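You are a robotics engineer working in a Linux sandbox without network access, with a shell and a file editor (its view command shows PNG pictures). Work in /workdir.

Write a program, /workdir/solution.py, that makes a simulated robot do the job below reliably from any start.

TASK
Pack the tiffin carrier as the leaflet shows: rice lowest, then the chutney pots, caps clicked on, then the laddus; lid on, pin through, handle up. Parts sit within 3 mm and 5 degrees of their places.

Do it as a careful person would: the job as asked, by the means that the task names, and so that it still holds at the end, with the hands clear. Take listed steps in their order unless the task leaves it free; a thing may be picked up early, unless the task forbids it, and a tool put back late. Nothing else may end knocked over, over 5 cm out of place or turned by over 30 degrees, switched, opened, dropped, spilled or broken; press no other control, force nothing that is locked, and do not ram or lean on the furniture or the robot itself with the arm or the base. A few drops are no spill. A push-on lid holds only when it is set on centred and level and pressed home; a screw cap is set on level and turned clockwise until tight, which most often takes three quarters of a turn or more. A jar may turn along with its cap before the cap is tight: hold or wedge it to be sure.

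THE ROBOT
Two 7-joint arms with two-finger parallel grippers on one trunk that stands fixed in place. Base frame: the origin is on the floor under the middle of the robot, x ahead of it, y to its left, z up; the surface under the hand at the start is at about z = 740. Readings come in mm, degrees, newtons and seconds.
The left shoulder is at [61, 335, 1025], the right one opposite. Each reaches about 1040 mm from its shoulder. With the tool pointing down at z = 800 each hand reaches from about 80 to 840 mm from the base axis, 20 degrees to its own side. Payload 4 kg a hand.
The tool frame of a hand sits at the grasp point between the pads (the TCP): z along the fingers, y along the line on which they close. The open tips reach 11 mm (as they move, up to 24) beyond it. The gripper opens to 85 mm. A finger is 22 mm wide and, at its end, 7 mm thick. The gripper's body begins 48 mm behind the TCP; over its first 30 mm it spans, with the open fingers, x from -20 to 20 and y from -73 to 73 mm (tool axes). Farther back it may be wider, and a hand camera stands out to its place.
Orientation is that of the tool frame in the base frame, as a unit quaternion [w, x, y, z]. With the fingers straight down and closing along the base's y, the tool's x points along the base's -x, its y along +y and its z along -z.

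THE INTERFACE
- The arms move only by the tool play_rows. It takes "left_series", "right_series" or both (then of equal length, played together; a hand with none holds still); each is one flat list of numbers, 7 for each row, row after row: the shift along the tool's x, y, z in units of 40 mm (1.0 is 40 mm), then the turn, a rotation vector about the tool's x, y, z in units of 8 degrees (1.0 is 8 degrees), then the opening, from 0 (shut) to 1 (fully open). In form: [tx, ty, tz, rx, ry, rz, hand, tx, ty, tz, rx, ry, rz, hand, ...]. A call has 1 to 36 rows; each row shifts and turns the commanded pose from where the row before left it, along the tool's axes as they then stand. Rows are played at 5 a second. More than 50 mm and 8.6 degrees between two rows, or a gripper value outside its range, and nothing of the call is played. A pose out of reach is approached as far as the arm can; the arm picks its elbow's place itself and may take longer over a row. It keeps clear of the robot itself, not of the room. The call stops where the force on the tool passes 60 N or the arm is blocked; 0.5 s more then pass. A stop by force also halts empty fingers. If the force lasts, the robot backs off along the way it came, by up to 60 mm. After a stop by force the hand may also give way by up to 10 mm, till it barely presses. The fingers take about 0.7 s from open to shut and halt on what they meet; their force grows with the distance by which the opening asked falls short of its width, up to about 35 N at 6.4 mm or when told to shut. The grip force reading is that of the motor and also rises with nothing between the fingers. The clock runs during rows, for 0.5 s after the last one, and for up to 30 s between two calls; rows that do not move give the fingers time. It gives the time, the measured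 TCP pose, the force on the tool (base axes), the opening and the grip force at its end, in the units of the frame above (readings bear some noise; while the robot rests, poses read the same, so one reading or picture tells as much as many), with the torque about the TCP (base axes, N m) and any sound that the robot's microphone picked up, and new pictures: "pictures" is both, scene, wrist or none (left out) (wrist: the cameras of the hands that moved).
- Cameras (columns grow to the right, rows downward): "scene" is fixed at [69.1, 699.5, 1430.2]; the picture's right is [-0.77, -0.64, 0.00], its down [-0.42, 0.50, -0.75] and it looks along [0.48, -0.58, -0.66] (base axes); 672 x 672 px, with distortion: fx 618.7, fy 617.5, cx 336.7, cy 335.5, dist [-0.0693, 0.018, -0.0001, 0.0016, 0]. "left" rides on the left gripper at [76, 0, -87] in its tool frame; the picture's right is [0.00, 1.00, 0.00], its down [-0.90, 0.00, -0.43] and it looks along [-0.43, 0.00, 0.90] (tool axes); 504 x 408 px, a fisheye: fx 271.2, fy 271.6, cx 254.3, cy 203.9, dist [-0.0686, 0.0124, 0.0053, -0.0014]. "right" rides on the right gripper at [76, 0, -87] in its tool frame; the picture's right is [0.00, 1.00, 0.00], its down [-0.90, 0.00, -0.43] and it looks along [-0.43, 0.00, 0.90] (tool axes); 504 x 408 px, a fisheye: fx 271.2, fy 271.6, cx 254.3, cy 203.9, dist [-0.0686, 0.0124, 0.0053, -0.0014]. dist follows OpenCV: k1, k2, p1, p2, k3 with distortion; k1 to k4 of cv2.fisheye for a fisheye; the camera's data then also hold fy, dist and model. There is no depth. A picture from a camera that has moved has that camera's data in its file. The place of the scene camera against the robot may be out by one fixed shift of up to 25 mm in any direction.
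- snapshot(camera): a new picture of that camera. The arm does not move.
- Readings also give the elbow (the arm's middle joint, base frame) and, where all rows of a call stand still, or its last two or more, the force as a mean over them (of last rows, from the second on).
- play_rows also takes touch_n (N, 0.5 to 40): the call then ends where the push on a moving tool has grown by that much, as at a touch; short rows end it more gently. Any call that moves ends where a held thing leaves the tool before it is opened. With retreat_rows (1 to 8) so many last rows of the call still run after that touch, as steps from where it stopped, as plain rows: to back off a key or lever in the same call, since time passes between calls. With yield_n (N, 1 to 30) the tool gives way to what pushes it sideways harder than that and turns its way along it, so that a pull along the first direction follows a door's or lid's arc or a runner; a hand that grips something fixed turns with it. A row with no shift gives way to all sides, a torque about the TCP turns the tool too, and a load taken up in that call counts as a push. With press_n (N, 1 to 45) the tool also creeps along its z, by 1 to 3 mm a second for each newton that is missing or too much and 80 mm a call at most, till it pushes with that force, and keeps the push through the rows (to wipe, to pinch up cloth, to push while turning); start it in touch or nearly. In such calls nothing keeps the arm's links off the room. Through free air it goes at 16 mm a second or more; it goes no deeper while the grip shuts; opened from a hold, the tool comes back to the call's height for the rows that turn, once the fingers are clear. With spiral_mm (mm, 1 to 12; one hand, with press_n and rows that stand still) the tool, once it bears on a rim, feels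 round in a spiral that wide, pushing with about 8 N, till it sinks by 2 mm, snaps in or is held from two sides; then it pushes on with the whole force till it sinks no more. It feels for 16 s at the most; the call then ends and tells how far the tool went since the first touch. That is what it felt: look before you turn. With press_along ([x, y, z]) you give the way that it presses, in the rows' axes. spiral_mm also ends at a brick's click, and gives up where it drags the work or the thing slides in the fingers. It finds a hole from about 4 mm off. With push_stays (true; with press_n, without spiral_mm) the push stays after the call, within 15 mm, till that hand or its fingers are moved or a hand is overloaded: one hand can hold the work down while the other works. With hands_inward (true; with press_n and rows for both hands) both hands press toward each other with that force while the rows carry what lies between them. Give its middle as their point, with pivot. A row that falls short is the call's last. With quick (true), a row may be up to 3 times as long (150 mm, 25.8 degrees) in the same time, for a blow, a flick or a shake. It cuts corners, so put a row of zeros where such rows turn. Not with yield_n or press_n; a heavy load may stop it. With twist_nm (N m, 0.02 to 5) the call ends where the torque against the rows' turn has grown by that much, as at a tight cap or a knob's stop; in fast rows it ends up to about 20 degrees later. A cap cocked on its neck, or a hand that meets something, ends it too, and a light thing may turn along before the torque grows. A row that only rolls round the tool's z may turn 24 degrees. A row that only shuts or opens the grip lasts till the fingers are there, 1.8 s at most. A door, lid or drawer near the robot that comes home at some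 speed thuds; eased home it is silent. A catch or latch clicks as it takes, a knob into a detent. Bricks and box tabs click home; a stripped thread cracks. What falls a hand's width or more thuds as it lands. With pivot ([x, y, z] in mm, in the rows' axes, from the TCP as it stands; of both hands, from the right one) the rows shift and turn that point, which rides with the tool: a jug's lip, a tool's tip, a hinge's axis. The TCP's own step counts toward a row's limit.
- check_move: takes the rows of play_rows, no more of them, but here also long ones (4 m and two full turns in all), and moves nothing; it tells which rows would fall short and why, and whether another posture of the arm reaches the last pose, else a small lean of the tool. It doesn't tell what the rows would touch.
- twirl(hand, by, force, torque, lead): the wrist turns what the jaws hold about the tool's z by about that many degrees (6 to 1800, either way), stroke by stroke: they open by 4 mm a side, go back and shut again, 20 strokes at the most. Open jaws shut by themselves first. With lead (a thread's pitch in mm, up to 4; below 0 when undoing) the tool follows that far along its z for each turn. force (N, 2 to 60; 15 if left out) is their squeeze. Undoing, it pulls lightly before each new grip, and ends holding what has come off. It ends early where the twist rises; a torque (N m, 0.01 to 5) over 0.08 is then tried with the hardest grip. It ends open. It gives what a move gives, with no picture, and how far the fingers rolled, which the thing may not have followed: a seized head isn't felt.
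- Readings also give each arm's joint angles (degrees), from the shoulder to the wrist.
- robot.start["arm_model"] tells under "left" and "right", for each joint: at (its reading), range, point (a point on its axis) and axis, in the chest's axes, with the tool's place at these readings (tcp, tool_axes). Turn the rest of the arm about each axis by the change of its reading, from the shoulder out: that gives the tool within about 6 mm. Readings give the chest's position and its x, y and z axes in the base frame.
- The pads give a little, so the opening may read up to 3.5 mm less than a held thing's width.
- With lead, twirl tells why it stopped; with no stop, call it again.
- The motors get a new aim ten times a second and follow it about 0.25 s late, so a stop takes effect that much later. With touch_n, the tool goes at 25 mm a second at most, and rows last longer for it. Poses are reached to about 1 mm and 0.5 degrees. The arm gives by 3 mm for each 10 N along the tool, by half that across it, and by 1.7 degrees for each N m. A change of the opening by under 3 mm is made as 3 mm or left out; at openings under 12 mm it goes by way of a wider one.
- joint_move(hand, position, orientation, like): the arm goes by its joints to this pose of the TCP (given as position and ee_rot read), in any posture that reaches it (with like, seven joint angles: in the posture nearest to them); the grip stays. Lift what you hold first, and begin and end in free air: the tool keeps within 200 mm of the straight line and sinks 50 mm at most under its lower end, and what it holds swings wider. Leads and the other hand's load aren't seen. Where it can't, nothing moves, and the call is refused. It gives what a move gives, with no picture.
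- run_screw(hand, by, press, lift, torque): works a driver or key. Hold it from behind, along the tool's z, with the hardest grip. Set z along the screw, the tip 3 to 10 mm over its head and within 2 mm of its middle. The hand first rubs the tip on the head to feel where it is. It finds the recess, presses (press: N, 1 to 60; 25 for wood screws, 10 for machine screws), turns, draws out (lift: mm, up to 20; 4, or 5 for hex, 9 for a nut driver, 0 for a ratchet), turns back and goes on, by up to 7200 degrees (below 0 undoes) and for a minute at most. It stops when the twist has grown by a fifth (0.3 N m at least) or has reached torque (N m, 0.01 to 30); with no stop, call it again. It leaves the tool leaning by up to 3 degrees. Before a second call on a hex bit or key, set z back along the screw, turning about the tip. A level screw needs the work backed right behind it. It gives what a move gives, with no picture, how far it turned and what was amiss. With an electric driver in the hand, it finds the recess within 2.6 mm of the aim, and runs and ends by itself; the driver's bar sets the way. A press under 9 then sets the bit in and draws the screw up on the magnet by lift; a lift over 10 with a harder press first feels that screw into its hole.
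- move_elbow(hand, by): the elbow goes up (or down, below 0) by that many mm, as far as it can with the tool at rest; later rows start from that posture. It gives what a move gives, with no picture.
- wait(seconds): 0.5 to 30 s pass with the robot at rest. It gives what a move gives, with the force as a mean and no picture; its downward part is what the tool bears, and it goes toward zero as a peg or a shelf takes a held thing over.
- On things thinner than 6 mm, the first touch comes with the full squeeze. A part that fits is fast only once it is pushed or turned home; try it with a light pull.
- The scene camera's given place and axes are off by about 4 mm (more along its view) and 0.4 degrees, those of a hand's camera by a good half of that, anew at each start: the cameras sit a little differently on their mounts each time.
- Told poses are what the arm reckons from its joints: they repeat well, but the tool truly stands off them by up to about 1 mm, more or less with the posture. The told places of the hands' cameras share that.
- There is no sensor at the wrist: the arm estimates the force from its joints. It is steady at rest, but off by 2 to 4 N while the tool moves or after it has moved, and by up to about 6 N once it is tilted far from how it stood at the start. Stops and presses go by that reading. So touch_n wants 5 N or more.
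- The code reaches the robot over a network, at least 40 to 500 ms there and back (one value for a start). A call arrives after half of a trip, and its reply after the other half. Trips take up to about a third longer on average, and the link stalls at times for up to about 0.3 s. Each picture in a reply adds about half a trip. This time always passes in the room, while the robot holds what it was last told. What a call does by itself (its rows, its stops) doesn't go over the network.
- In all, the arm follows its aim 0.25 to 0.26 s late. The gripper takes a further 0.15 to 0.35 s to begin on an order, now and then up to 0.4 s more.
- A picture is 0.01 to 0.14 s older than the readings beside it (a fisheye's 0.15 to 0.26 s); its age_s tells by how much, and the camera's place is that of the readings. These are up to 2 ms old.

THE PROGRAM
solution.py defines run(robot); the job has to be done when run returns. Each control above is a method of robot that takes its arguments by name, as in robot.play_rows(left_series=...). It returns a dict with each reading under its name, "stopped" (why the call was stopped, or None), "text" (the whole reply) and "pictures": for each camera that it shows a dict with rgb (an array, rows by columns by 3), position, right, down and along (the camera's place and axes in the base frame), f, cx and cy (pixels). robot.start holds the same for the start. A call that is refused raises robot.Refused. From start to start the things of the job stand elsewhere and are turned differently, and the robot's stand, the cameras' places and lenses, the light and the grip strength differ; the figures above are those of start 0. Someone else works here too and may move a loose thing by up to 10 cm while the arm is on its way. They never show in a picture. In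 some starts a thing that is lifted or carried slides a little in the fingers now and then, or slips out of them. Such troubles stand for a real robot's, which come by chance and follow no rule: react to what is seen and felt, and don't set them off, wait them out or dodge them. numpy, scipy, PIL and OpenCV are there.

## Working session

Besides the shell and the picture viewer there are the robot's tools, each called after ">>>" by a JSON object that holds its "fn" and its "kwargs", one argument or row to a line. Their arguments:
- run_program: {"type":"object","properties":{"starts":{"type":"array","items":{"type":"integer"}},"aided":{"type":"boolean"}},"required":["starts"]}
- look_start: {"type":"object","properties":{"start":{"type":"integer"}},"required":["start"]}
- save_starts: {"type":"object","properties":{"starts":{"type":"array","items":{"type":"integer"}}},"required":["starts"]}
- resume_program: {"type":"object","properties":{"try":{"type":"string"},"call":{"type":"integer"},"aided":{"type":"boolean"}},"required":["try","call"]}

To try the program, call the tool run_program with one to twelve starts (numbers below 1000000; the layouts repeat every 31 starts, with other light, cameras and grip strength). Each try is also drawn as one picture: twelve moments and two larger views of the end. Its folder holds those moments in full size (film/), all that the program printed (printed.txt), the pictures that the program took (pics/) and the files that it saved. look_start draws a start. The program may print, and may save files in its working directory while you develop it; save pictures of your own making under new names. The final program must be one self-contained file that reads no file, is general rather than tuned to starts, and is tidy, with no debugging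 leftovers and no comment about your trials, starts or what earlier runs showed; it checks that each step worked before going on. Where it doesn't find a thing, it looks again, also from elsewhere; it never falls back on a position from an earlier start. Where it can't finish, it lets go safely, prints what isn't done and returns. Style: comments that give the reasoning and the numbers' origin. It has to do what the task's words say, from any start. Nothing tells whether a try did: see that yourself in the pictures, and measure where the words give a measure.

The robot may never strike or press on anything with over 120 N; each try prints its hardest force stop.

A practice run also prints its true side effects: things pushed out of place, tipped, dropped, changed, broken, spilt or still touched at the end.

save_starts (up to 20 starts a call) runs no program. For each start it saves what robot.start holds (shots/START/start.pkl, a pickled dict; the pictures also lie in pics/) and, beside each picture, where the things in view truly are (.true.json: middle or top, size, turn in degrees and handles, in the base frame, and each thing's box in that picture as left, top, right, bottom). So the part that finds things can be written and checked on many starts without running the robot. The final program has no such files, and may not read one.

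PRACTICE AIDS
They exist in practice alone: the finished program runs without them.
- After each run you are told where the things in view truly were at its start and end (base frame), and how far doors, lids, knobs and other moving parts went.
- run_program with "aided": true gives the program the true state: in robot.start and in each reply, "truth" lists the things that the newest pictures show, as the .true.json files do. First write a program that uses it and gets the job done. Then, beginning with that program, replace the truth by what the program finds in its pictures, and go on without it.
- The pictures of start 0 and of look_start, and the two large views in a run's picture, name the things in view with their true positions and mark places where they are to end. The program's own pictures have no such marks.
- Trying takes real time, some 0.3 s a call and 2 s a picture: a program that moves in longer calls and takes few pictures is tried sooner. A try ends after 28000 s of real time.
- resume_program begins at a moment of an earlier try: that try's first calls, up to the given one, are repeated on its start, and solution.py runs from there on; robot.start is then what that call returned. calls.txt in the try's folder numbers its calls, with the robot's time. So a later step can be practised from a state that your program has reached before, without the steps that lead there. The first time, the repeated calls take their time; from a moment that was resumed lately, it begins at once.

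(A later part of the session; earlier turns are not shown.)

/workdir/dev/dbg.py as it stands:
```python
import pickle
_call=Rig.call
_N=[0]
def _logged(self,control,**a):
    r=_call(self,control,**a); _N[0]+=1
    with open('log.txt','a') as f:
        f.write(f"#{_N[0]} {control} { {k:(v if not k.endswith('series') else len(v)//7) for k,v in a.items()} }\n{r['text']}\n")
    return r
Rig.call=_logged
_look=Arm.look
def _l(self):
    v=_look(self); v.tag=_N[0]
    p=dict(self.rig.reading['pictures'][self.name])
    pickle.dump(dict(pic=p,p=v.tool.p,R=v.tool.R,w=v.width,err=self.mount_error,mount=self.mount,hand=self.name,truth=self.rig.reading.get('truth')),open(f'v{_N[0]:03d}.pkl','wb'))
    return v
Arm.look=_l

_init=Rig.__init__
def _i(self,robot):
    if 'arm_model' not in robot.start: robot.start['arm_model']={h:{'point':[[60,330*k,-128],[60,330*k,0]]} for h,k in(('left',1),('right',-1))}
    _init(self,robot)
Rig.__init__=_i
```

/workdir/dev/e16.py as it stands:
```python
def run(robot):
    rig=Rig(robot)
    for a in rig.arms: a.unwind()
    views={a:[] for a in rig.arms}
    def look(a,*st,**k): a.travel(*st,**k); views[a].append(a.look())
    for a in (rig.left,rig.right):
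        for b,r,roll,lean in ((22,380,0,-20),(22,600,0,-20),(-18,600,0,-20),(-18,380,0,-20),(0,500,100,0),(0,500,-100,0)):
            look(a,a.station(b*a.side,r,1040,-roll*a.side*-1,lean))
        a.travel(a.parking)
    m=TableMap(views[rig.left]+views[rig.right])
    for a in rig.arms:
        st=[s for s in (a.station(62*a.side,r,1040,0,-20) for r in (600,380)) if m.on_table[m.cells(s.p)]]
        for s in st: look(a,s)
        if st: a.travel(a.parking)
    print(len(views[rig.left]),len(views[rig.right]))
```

```bash
cd /workdir/dev && cat mk2.sh && wc -l s*.py e16.py dbg.py
```

```text
#!/bin/bash
cd /workdir/dev; cat "$@" > /workdir/solution.py
  192 s1.py
  163 s1_old.py
  188 s2.py
  139 s2_old.py
  261 s3.py
  143 s3_old.py
  250 s4.py
  252 s5.py
   13 show.py
   15 e16.py
   22 dbg.py
 1638 total
```

```bash
cd /workdir/dev && cat s1.py s2.py
```

```text
"""Packs the tiffin carrier in the leaflet's order.

Lengths are in mm, angles in degrees. "Frame axes" have their origin on the
table under the middle of the carrier's frame, x through the two uprights and
y towards the side on which the handle lies folded.
"""
from collections import Counter, namedtuple
from functools import cached_property, lru_cache, partial
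from itertools import combinations, product

import cv2
import numpy as np
from scipy.optimize import least_squares
from scipy.spatial.distance import cdist
from scipy.spatial.transform import Rotation

TABLE = 740.0
X, Y, Z = np.eye(3)


class Trouble(Exception):
    """A step could not be done."""


# ---------------------------------------------------------------- geometry

def unit(v):
    v = np.asarray(v, float)
    return v / (np.linalg.norm(v, axis=-1, keepdims=True) + 1e-12)


def turn(axis, degrees):
    return cv2.Rodrigues(np.radians(degrees) * np.asarray(axis, float))[0]


def turn_vector(matrix):
    return np.degrees(Rotation.from_matrix(matrix).as_rotvec())


def angle_between(a, b):
    return float(np.degrees(np.arccos(np.clip(np.dot(a, b), -1, 1))))


def heading(v):
    return float(np.degrees(np.arctan2(v[1], v[0])))


def polar(radius, degrees, z=0.0):
    a = np.radians(degrees)
    return np.stack(np.broadcast_arrays(radius * np.cos(a), radius * np.sin(a), z), -1).astype(float)


def wrap(degrees):
    return (degrees + 180.0) % 360.0 - 180.0


def flat(v):
    return np.asarray(v, float) * (1, 1, 0)


def apart(a, b):
    """Distance as seen from above."""
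    return float(np.hypot(a[0] - b[0], a[1] - b[1]))


def at_height(p, z):
    return np.array([p[0], p[1], z], float)


class Pose:
    """A place p and axes R (columns)."""

    def __init__(self, p, R=np.eye(3)):
        self.p, self.R = np.array(p, float), np.array(R, float)

    @property
    def yaw(self):
        return heading(self.R[:, 0])

    def out(self, local):
        return np.asarray(local, float) @ self.R.T + self.p

    def into(self, points):
        return (np.asarray(points, float) - self.p) @ self.R

    def __matmul__(self, other):
        return Pose(self.out(other.p), self.R @ other.R)

    def inverse(self):
        return Pose(-self.p @ self.R, self.R.T)

    def moved(self, shift):
        return Pose(self.p + shift, self.R)

    def lifted_to(self, z):
        return Pose(at_height(self.p, z), self.R)


def standing(p, yaw=0.0):
    return Pose(p, turn(Z, yaw))


DOWN = np.diag([-1.0, 1.0, -1.0])  # the tool pointing down, its camera on the -x side


def pointing_down(yaw, lean=0.0):
    """Tool axes with the camera on the side opposite to `yaw`.

    A positive lean tips the fingers about their closing line towards `yaw`,
    so the pads stay upright and the wrist goes over to the camera's side.
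    """
    return turn(Z, yaw) @ turn(Y, -lean) @ DOWN


def yaw_and_tilt(R):
    """Splits tool axes into turn(Z, yaw) @ turn(tilt) @ DOWN, with a level tilt vector."""
    tilt = unit((R[1, 2], -R[0, 2], 0)) * angle_between(R[:, 2], -Z)
    yaw = heading(-(turn(tilt, -1) @ R)[:, 0])
    return yaw, turn(Z, -yaw) @ tilt


# ------------------------------------------------------------ hand's shape

def tip_reach(width):
    """How far the finger tips stand beyond the TCP: 11 mm open, 24 mm shut.

    Each finger swings on a 57 mm link, which is upright at an opening of 10 mm.
    """
    return -32.6 + np.sqrt(57.15 ** 2 - (width / 2 - 5.1) ** 2)


def tips_at(point, R, width):
    """The tool's pose that has the middle of the finger tips at the point."""
    return Pose(point - R[:, 2] * tip_reach(width), R)


@lru_cache(None)
def hand_blocks(width):
    """The hand as blocks in tool axes, each its middle and three half edges.

    The sizes were measured in pictures of one hand taken by the other.
    """
    w, tip = width / 2, tip_reach(width)
    boxes = [((0, w + 3.5, tip - 18.75), (11, 3.5, 18.75)),  # pad
             ((0, w + 9.5, tip - 21), (8, 2.5, 17)),         # its backing
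             ((0, 0, -62), (19, 32, 14)),                    # palm
             ((0, 0, -86), (19, 42, 14)),
             ((-44, 0, -103), (12, 17, 19)),                 # block opposite the camera
             ((83, 0, -99), (18, 16, 17)),                   # camera
             ((56, 0, -153), (20, 46, 13))]                  # housing above it
    blocks = [np.vstack([middle, np.diag(half)]) for middle, half in boxes]
    joint, knuckle = np.array([0, w + 7.6, tip - 43.7]), np.array([0, w + 26, tip - 51])
    crank = np.array([0, np.interp(width, (0, 17, 47, 85), (52.5, 56, 61, 64.5)),
                      np.interp(width, (0, 17, 47, 85), (-61, -65, -74, -86))])
    for a, b, half in (((0, 12.7, -80), joint, 19.5), (joint, knuckle, 13.5), (knuckle, crank, 13.5)):
        along = unit(b - a)  # the finger's links are 13 mm thick
        blocks.append(np.array([(a + b) / 2, half * X, (b - a) / 2 + 4 * along, 6.5 * np.cross(X, along)]))
    return blocks + [b * (1, -1, 1) for b in blocks if b[0, 1] > 0]


@lru_cache(None)
def hand_balls(width):
    """The hand as rows of x, y, z and a radius: its blocks' surfaces, and the wrist."""
    balls = [(0, 0, -z, 39) for z in range(135, 290, 25)]
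    for block in hand_blocks(width):
        steps = [np.linspace(-1, 1, 2 + int(np.linalg.norm(half) / 6)) for half in block[1:]]
        balls += [(*(block[0] + np.dot(s, block[1:])), 0) for s in product(*steps) if np.abs(s).max() == 1]
    return np.array(balls)


def placed(pose, balls):
    return np.column_stack([pose.out(balls[:, :3]), balls[:, 3]])


def clearance(balls, obstacles):
    """The least gap, up to 20, between balls and obstacles.

    An obstacle is made of upright posts: rows of x, y, the top's height and a radius.
    """
    least, low = 20.0, balls[:, 2] - balls[:, 3]
    for posts in obstacles:
        middle = posts[:, :2].mean(0)
        extent = (np.linalg.norm(posts[:, :2] - middle, axis=1) + posts[:, 3]).max() + least
        near = balls[(low < posts[:, 2].max() + least)
                     & (np.linalg.norm(balls[:, :2] - middle, axis=1) - balls[:, 3] < extent)]
        if len(near):
            side, over = cdist(near[:, :2], posts[:, :2]) - posts[:, 3], near[:, 2:3] - posts[:, 2]
            gaps = np.where((side > 0) & (over > 0), np.sqrt(side * side + over * over), np.maximum(side, over))
            least = min(least, (gaps - near[:, 3:]).min())
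    return float(least)


# -------------------------------------------------------------------- arms

UPPER_ARM, FOREARM, WRIST_TO_TCP = 420.8, 314.3, 309.2  # from the arm model's joint points
ROW_MM, ROW_DEGREES, FULL_OPENING = 40.0, 8.0, 85.0     # units of play_rows
CRUISE = TABLE + 280  # here a held tier, 53 mm under the TCP, passes 20 mm over the frame


class Arm:
    """One arm, moved along straight legs with its elbow up."""

    def __init__(self, rig, name):
        self.rig, self.name = rig, name
        self.side = 1 if name == "left" else -1
        chest = np.array(rig.reading["chest position"], float)
        first, second = rig.reading["arm_model"][name]["point"][:2]
        self.shoulder = chest + at_height(first, second[2])
        self.opening = FULL_OPENING  # as commanded
        self.mount, self.mount_error = None, np.zeros(6)
        self.parking = self.station(40 * self.side, 400, 1130, -90 * self.side)

    def read(self, what):
        return self.rig.reading[f"{self.name}_{what}"]

    @property
    def pose(self):
        w, x, y, z = self.read("ee_rot")
        return Pose(self.read("position"), Rotation.from_quat([x, y, z, w]).as_matrix())

    @property
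    def width(self):
        return float(self.read("grip_width"))

    def station(self, bearing, far, z, roll=0.0, lean=0.0):
        """A pose as seen from the shoulder; at a roll of 0 the camera is on the far side."""
        return Pose(at_height(self.shoulder + polar(far, bearing), z), pointing_down(bearing + 180 + roll, lean))

    def posture(self, pose):
        """The elbow-up posture for a pose."""
        to_wrist = pose.p - WRIST_TO_TCP * pose.R[:, 2] - self.shoulder
        far = np.linalg.norm(to_wrist)
        d = min(max(far, 150), UPPER_ARM + FOREARM - 1)
        pitch = np.arccos(to_wrist[2] / far) - np.arccos((UPPER_ARM ** 2 + d * d - FOREARM ** 2) / (2 * UPPER_ARM * d))
        upper = unit(flat(to_wrist)) * np.sin(pitch) + Z * np.cos(pitch)
        fore = unit(to_wrist * d / far - UPPER_ARM * upper)
        return dict(far=far, bearing=heading(to_wrist), pitch=np.degrees(pitch), fore=fore,
                    elbow=angle_between(upper, fore), wrist=angle_between(fore, pose.R[:, 2]),
                    roll=-heading(fore @ pose.R))

    def reach(self, pose):
        """Margin, roughly in degrees, to a straight elbow and to the end of joint 6."""
        q = self.posture(pose)
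        return min((722 - q["far"]) / 2, 110 - q["wrist"])

    def ease(self, pose):
        """Margin to all limits of the arm; a pose can be used from 0 up."""
        q = self.posture(pose)
        return min(self.reach(pose), (q["far"] - 300) / 2, q["wrist"] - 18,
                   156 - abs(q["roll"]), 100 - abs(q["bearing"]))

    def drawn_in(self, pose):
        """The pose, drawn towards the shoulder as far as the arm's reach asks."""
        inward = unit(flat(self.shoulder - pose.p))
        for _ in range(12):
            margin = self.reach(pose)
            if margin > -0.2:
                break
            pose = pose.moved(inward * (0.5 - 2.2 * margin))
        return pose

    def balls(self, pose, width):
        """Hand, wrist joint and forearm at a pose, for `clearance`."""
        wrist = pose.p - WRIST_TO_TCP * pose.R[:, 2]
        forearm = wrist - np.outer((0, 50, 100, 150), self.posture(pose)["fore"])
        return np.vstack([placed(pose, hand_balls(round(width))), np.column_stack([forearm, np.full(4, 55)])])

    def wound(self, pose):
        """The pose's yaw and tilt, the yaw counted so that joint 7 needn't cross its stop.

        The stop lies where the camera points back along the forearm.
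        """
        q, (yaw, tilt) = self.posture(pose), yaw_and_tilt(pose.R)
        near = q["bearing"] + 180 - q["roll"]
        return np.array([near + wrap(yaw - near), *tilt])

    def legs(self, stops, step):
        """Poses through the stops, one for a row, with a gentle start and end of each leg.

        The tilt turns along with the yaw, which keeps a load level.
        """
        poses = []
        for a, b in zip(stops, stops[1:]):
            first, change = self.wound(a), self.wound(b) - self.wound(a)
            if abs(wrap(change[0])) < 10:
                change[0] = wrap(change[0])
            count = int(np.ceil(max(np.linalg.norm(b.p - a.p) / step, np.linalg.norm(change) / 7.5, 1e-6)))
            for share in np.cumsum([0.5] + [1.0] * (count - 1) + [0.5]) / count:
                yaw, *tilt = first + share * change
                poses.append(Pose(a.p + share * (b.p - a.p), turn(Z, yaw) @ turn(tilt, 1) @ DOWN))
        return poses

    def ascent(self, pose, slant=False, top=CRUISE):
        """Poses from this one up to a height, upright or slanting with the tool, drawn in to stay in reach."""
        back = slant * flat(pose.R[:, 2]) / pose.R[2, 2]
        rise = max(top - pose.p[2], 0)
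        heights = [h for h in (5, 15, *range(35, 300, 25)) if h < rise - 4] + [rise]
        return [pose] + [self.drawn_in(pose.moved(h * Z + max(h - 15, 0) * back)) for h in heights]

    def crossing(self, start, goal):
        return [self.drawn_in(p) for p in self.legs([start, goal], 36)[:-1]] + [goal]

    def play(self, poses, opening=None, still=0, **options):
        """Plays the poses, one a row. Returns whether that ended at a touch.

        Rows are counted from the measured pose, which takes out the arm's sag.
        """
        if opening is not None:
            self.opening = float(np.clip(opening, 0, FULL_OPENING))
        poses = list(poses)
        poses += [poses[-1] if poses else self.pose] * still
        while poses:
            here, series = self.pose, []
            while poses and len(series) < 36 * 7:
                step = here.inverse() @ poses[0]
                row = np.concatenate([step.p / ROW_MM, turn_vector(step.R) / ROW_DEGREES])
                length = max(np.linalg.norm(row[:3]) / 1.2, np.linalg.norm(row[3:]) / 1.05)
                if length > 1:  # more than a row may take
                    row /= np.ceil(length)
                    here = here @ Pose(row[:3] * ROW_MM, turn(row[3:], ROW_DEGREES))
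                else:
                    here = poses.pop(0)
                series += [*map(float, row), self.opening / FULL_OPENING]
            reply = self.rig.call("play_rows", **{f"{self.name}_series": series}, **options)
            if reply["stopped"] and "touch_n" in options and "as was asked" in reply["stopped"]:
                return True
            if reply["stopped"] or "out of reach" in reply["text"]:
                raise Trouble(f"the {self.name} arm was stopped: {reply['stopped'] or 'out of reach'}")
        return False

    def move(self, *stops, step=40.0, **options):
        return self.play(self.legs([self.pose, *stops], step), **options)

    def travel(self, *stops, top=CRUISE, **options):
        """Rises, crosses to the first stop and goes on through the others.

        Two still rows end it, as a picture is up to 0.26 s older than its readings.
        """
        up = self.ascent(self.pose, top=top)
        self.play(up[1:] + self.crossing(up[-1], stops[0]) + list(stops[1:]), still=2, **options)

    def grip(self, opening):
        self.play([], opening, still=3)
        return self.width

    def unwind(self):
        """Rises from any posture and goes by the joints into the elbow-up one."""
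        here = self.pose
        near = at_height(self.shoulder + 380 * unit(flat(here.p - self.shoulder)), 1130)
        self.move(here.lifted_to(max(here.p[2], 1060)), Pose(near, here.R))
        q = self.posture(self.parking)
        like = [-self.side * q["bearing"], q["pitch"], 0, q["elbow"], 0, q["wrist"], self.side * q["roll"]]
        x, y, z, w = Rotation.from_matrix(self.parking.R).as_quat()
        self.rig.call("joint_move", hand=self.name, position=[float(v) for v in self.parking.p],
                      orientation=[float(v) for v in (w, x, y, z)], like=[float(v) for v in like])

    def look(self):
        picture = self.rig.call("snapshot", camera=self.name)["pictures"][self.name]
        if self.mount is None:
            self.mount = self.pose.into(picture["position"])
        return View(picture, self.pose, self.width, self.mount, self.mount_error)


class Rig:
    """The robot and its latest readings."""

    def __init__(self, robot):
        self.robot, self.reading = robot, dict(robot.start)
        self.left, self.right = Arm(self, "left"), Arm(self, "right")
        self.arms = (self.right, self.left)

    def call(self, control, **arguments):
        try:
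            reply = getattr(self.robot, control)(**arguments)
        except self.robot.Refused as refusal:
            raise Trouble(f"{control} was refused: {refusal}") from None
        self.reading.update(reply)
        return reply
```

```bash
cd /workdir/dev && cat s3.py
```

```text
# ----------------------------------------------------------------- cameras

# Colours as log(R/G) and log(B/G), less those of the table's green; measured on the things.
COLOURS = dict(table=(0, 0), grey=(0.29, 0.11), blue=(-0.4, 0.6), green=(-0.13, -0.6), rice=(0.4, -0.63),
               orange=(0.8, -1.2), red=(1.2, -0.2), wood=(0.68, -0.3))


class View:
    """A picture from a hand's fisheye camera, with the tool's pose and opening."""

    def __init__(self, picture, tool, width, mount, mount_error):
        self.rgb, self.tool, self.width = np.asarray(picture["rgb"]), tool, width
        u, _, vt = np.linalg.svd(np.array([picture[k] for k in ("right", "down", "along")], float).T)
        # The camera's place is counted from the tool's, so that what is seen fits the arm's readings.
        self.told = Pose(tool.out(mount), u @ vt)
        self.focal = np.array([picture["f"], picture["fy"]], float)
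        self.centre = np.array([picture["cx"], picture["cy"]], float)
        self.k = np.array(picture["dist"], float)
        self.edge_maps = {}
        self.correct(mount_error)

    def correct(self, error):
        """Puts the camera off its told pose by a shift and a turn in its own axes."""
        self.camera = self.told @ Pose(error[:3], turn(error[3:], 1))

    def lens(self, t2):
        k = self.k
        return 1 + t2 * (k[0] + t2 * (k[1] + t2 * (k[2] + t2 * k[3])))

    def project(self, points):
        q = self.camera.into(points)
        r = np.hypot(q[..., 0], q[..., 1]) + 1e-9
        t = np.minimum(np.arctan2(r, q[..., 2]), 1.5)
        return q[..., :2] * (t * self.lens(t * t) / r)[..., None] * self.focal + self.centre

    def hit(self, pixels, z):
        """Where the pixels' rays meet the level z."""
        d = (np.asarray(pixels, float) - self.centre) / self.focal
        t = bent = np.linalg.norm(d, axis=-1) + 1e-12
        for _ in range(8):
            t = bent / self.lens(t * t)
        rays = np.concatenate([d * (np.sin(t) / bent)[..., None], np.cos(t)[..., None]], -1) @ self.camera.R.T
        return self.camera.p + rays * ((z - self.camera.p[2]) / np.minimum(rays[..., 2], -1e-3))[..., None]

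    def blank(self, mask, points):
        """Clears the mask where the convex body with these corners is seen."""
        cv2.fillConvexPoly(mask, cv2.convexHull(np.int32(np.round(self.project(points)))), 0)

    @cached_property
    def shown(self):
        """1 where the picture shows the room, 0 on the hand and outside the lens's circle."""
        rows, columns = self.rgb.shape[:2]
        v, u = np.mgrid[:rows, :columns]
        mask = np.float32(np.hypot(u - columns / 2, v - rows / 2) < 0.545 * columns)
        mask[int(0.86 * rows):] = 0  # the palm
        mask[:2] = mask[:, :2] = mask[:, -2:] = 0
        corners = np.array(list(product((-1, 1), repeat=3)))
        for block in hand_blocks(round(self.width)):
            points = block[0] + corners @ block[1:]
            if points[:, 2].max() > -47:
                self.blank(mask, self.tool.out(points))
        return cv2.erode(mask, np.ones((3, 3)))

    @cached_property
    def tones(self):
        """Per pixel log(R/G), log(B/G) and log(G), less those of the table's green.

        Taking the table as the zero removes the light's and the camera's cast.
        """
        logs = np.log(cv2.GaussianBlur(self.rgb.astype(np.float32), (0, 0), 0.6) + 6)
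        tones = np.dstack([logs[..., 0] - logs[..., 1], logs[..., 2] - logs[..., 1], logs[..., 1]])
        sample = tones[(self.shown > 0) & (tones[..., 2] > 3.3)][::5]
        zero = np.array([-0.33, -0.19, 4.3])  # the table under white light
        for radius in (0.2, 0.12, 0.08, 0.08):
            near = sample[np.hypot(*(sample[:, :2] - zero[:2]).T) < radius]
            if len(near) > 200:
                zero = np.median(near, 0)
        return (tones - zero).astype(np.float32)

    @cached_property
    def shares(self):
        """For each colour, how surely (0 to 1) each pixel has it rather than another."""
        odds = {name: np.exp(-np.minimum(self.off(name) ** 2, 2) / 0.04) for name in COLOURS}
        total = sum(odds.values())
        return {name: value / total for name, value in odds.items()}

    def off(self, colour):
        u, v = COLOURS[colour]
        return np.hypot(self.tones[..., 0] - u, self.tones[..., 1] - v)

    def edges(self, colour, blur):
        """Per pixel the edge's strength (up to 1) and doubled direction, as a vector.

        Doubling makes dark-to-light and light-to-dark alike, as mirroring
        steel needs, and lets a pattern's edges cancel. With a colour, only
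        the borders of that colour count.
        """
        if (colour, blur) not in self.edge_maps:
            if blur:
                field = cv2.GaussianBlur(self.edges(colour, 0), (0, 0), blur) * np.hypot(1, blur / 1.3)
            else:
                image = self.tones
                if colour:
                    tint = np.float32(COLOURS[colour])
                    image = np.clip(image[..., :2] @ tint / (0.6 * tint @ tint), 0, 1) * 1.5
                dx, dy = (np.atleast_3d(cv2.Scharr(image, -1, *order, scale=1 / 32)) for order in ((1, 0), (0, 1)))
                field = np.dstack([(dx * dx - dy * dy).sum(2), 2 * (dx * dy).sum(2)])
                size = np.linalg.norm(field, axis=2) ** 0.5 + 1e-6
                field *= (self.shown / size / (size + 0.2))[..., None]  # the table's mottling stays under 0.05
            self.edge_maps[colour, blur] = np.float32(field)
        return self.edge_maps[colour, blur]

    def sample(self, image, points):
        return values(image, self.project(points))


def values(image, pixels):
    """The image's values at an array of pixels; 0 outside."""
    shape = pixels.shape[:-1]
    found = cv2.remap(image, np.float32(pixels).reshape(-1, shape[-1], 2), None, cv2.INTER_LINEAR)
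    return found.reshape(shape + image.shape[2:])


def level_grid(low, high, step, z):
    """Points of a level rectangle, indexed [x, y]."""
    xs, ys = (np.arange(low[i], high[i] + step / 2, step) for i in (0, 1))
    return np.stack(np.broadcast_arrays(xs[:, None], ys[None, :], z), -1)


def vertex(before, at, after):
    """Where the parabola through three samples peaks, from the middle one."""
    return np.clip(0.5 * (before - after) / np.minimum(before - 2 * at + after, -1e-9), -1, 1)


def calibrate(views):
    """Finds how a hand's camera sits off its told pose, and corrects the views.

    The table's mottling must lie at the same place from every side, so
    patches of it are matched between the views. Returns None if too few match.
    """
    step, half, reach = 1.25, 16, 9
    middle = np.mean([v.tool.p for v in views], 0)
    grid = level_grid(middle - 300, middle + 300, step, TABLE)
    maps = []
    for v in views:
        tones = v.sample(v.tones, grid)
        plain = (np.hypot(tones[..., 0], tones[..., 1]) < 0.17) & (v.sample(v.shown, grid) > 0.99)
        grain = cv2.GaussianBlur(tones[..., 2], (0, 0), 0.9) - cv2.GaussianBlur(tones[..., 2], (0, 0), 4)
        maps.append((grain, cv2.blur(np.float32(plain), (2 * half + 9,) * 2) > 0.99))
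    pairs, wide = [], half + reach
    for a, b in combinations(range(len(views)), 2):
        spots, shifted = [], []
        for i, j in product(range(wide, len(grid) - wide - 1, half), repeat=2):
            if not (maps[a][1][i, j] and maps[b][1][i, j]):
                continue
            fit = cv2.matchTemplate(maps[b][0][i - wide:i + wide + 1, j - wide:j + wide + 1],
                                    maps[a][0][i - half:i + half + 1, j - half:j + half + 1], cv2.TM_CCOEFF_NORMED)
            k, m = np.unravel_index(fit.argmax(), fit.shape)
            if fit[k, m] > 0.45 and 0 < k < 2 * reach and 0 < m < 2 * reach:
                shift = np.array([k + vertex(*fit[k - 1:k + 2, m]), m + vertex(*fit[k, m - 1:m + 2]), reach]) - reach
                spots.append(grid[i, j])
                shifted.append(grid[i, j] + step * shift)
        if len(spots) >= 8:
            pairs.append([(views[n], views[n].project(p)) for n, p in ((a, spots), (b, shifted))])
    if len(pairs) < 3:
        return None

    def misfit(x):
        for v in views:
            v.correct(x[:6])
        gaps = []
        for pair in pairs:
            # The arm's own errors make the table seem to slope a little: x[6:], in mm per m.
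            ends = [v.hit(px, TABLE + (v.hit(px, TABLE) - middle)[:, :2] @ x[6:] / 1000) for v, px in pair]
            # Gaps count in proportion to the cameras' height, or a lower camera would always fit better.
            height = np.mean([v.camera.p[2] for v, _ in pair]) - TABLE
            gaps.append((ends[0] - ends[1])[:, :2].ravel() * 350 / height * min(1, 5 / len(ends[0]) ** 0.5))
        # The mounts are out by some 2 mm and 0.25 degrees; that settles what the table leaves open.
        return np.concatenate([*gaps, x[:3] / 2, x[3:6] / 0.25, x[6:] / 1.5])

    fit = least_squares(misfit, np.zeros(8), loss="soft_l1", f_scale=0.4, bounds=(-8, 8))
    misfit(fit.x)
    return fit.x[:6]


# ---------------------------------------------------------------- outlines

def edge(points, tangents, rounding=0.0, wall=0.0):
    """An outline's rows: point, tangent, radius of the rounding about it, height of a wall under it."""
    return np.column_stack([points, tangents, np.full((len(points), 2), (rounding, wall))])


def ring(radius, z, count, **shape):
    around = np.arange(count) * 360 / count
    return edge(polar(radius, around, z), polar(1, around + 90), **shape)


def rod(points, radius):
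    along = unit(np.gradient(points, axis=0))
    return np.vstack([edge(points, along, radius), edge(points, -along, radius)])


def contour(outline, pose, camera):
    """The outline's points as seen from the camera's place, and their tangents."""
    points, tangents = pose.out(outline[:, :3]), outline[:, 3:6] @ pose.R.T
    rays = points - camera
    outward = unit(np.cross(rays, tangents))
    radius, wall = outline[:, 6:7], outline[:, 7:8]
    radius = radius / np.sqrt(np.maximum(1 - radius ** 2 / (rays ** 2).sum(1, keepdims=True), 0.1))
    return points + radius * outward - wall * pose.R[:, 2] * (outward @ pose.R[:, 2:] < 0), tangents


def evidence(outline, colour, pose, views, moves=np.zeros((1, 6)), grain=0.0):
    """The summed edge strength along the outline for each small move, and how many points are in view.

    A move is a shift and a turn about the pose's place; `grain` blurs by that many mm.
    """
    total, count = np.zeros(len(moves)), 0
    for v in views:
        points, tangents = contour(outline, pose, v.camera.p)
        pixels = v.project(points)
        seen = values(v.shown, pixels) > 0.99
        if not seen.any():
            continue
        points, (x, y) = points[seen], unit(v.project(points + tangents) - pixels)[seen].T
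        blur = grain * v.focal[0] / np.linalg.norm(points.mean(0) - v.camera.p)
        moved = points + moves[:, None, :3] + np.cross(np.radians(moves[:, None, 3:]), points - pose.p)
        found = v.sample(v.edges(colour, int(2 ** np.round(np.log2(blur + 1e-6)))), moved)
        total += found[..., 0] @ (y * y - x * x) - found[..., 1] @ (2 * x * y)
        count += len(points)
    return total, count


def fit_outline(outline, colour, pose, views, freedoms):
    """The pose that puts the outline on the pictures' edges, and their mean strength there.

    Each freedom is a move (see `evidence`) as large as may be needed. They
    are tried on ever finer grids; a small cost keeps what isn't seen as it was.
    """
    freedoms = np.array(freedoms, float)
    across = (41, 15, 9, 5, 5)[len(freedoms) - 1]
    grid = np.array(list(product(np.linspace(-1, 1, across), repeat=len(freedoms))))
    lever = np.radians(np.linalg.norm(outline[:, :3], axis=1).mean() / 2)
    reach = np.linalg.norm(freedoms * (1, 1, 1, lever, lever, lever), axis=1).max()
    span, gone = 1.0, np.zeros(len(freedoms))
    while span * reach > 0.25:
        step = 2 * span / (across - 1)
        total, _ = evidence(outline, colour, pose, views, span * grid @ freedoms, 0.5 * step * reach)
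        best = span * grid[np.argmax(total - ((gone + span * grid) ** 2).sum(1))]
        move = best @ freedoms
        pose, gone, span = Pose(pose.p + move[:3], turn(move[3:], 1) @ pose.R), gone + best, 1.3 * step
    total, count = evidence(outline, colour, pose, views)
    return pose, total[0] / max(count, len(outline) / 4)


def shifts(size, *axes):
    return [(*size * axis, 0, 0, 0) for axis in axes]


def turns(size, *axes):
    return [(0, 0, 0, *size * axis) for axis in axes]
```

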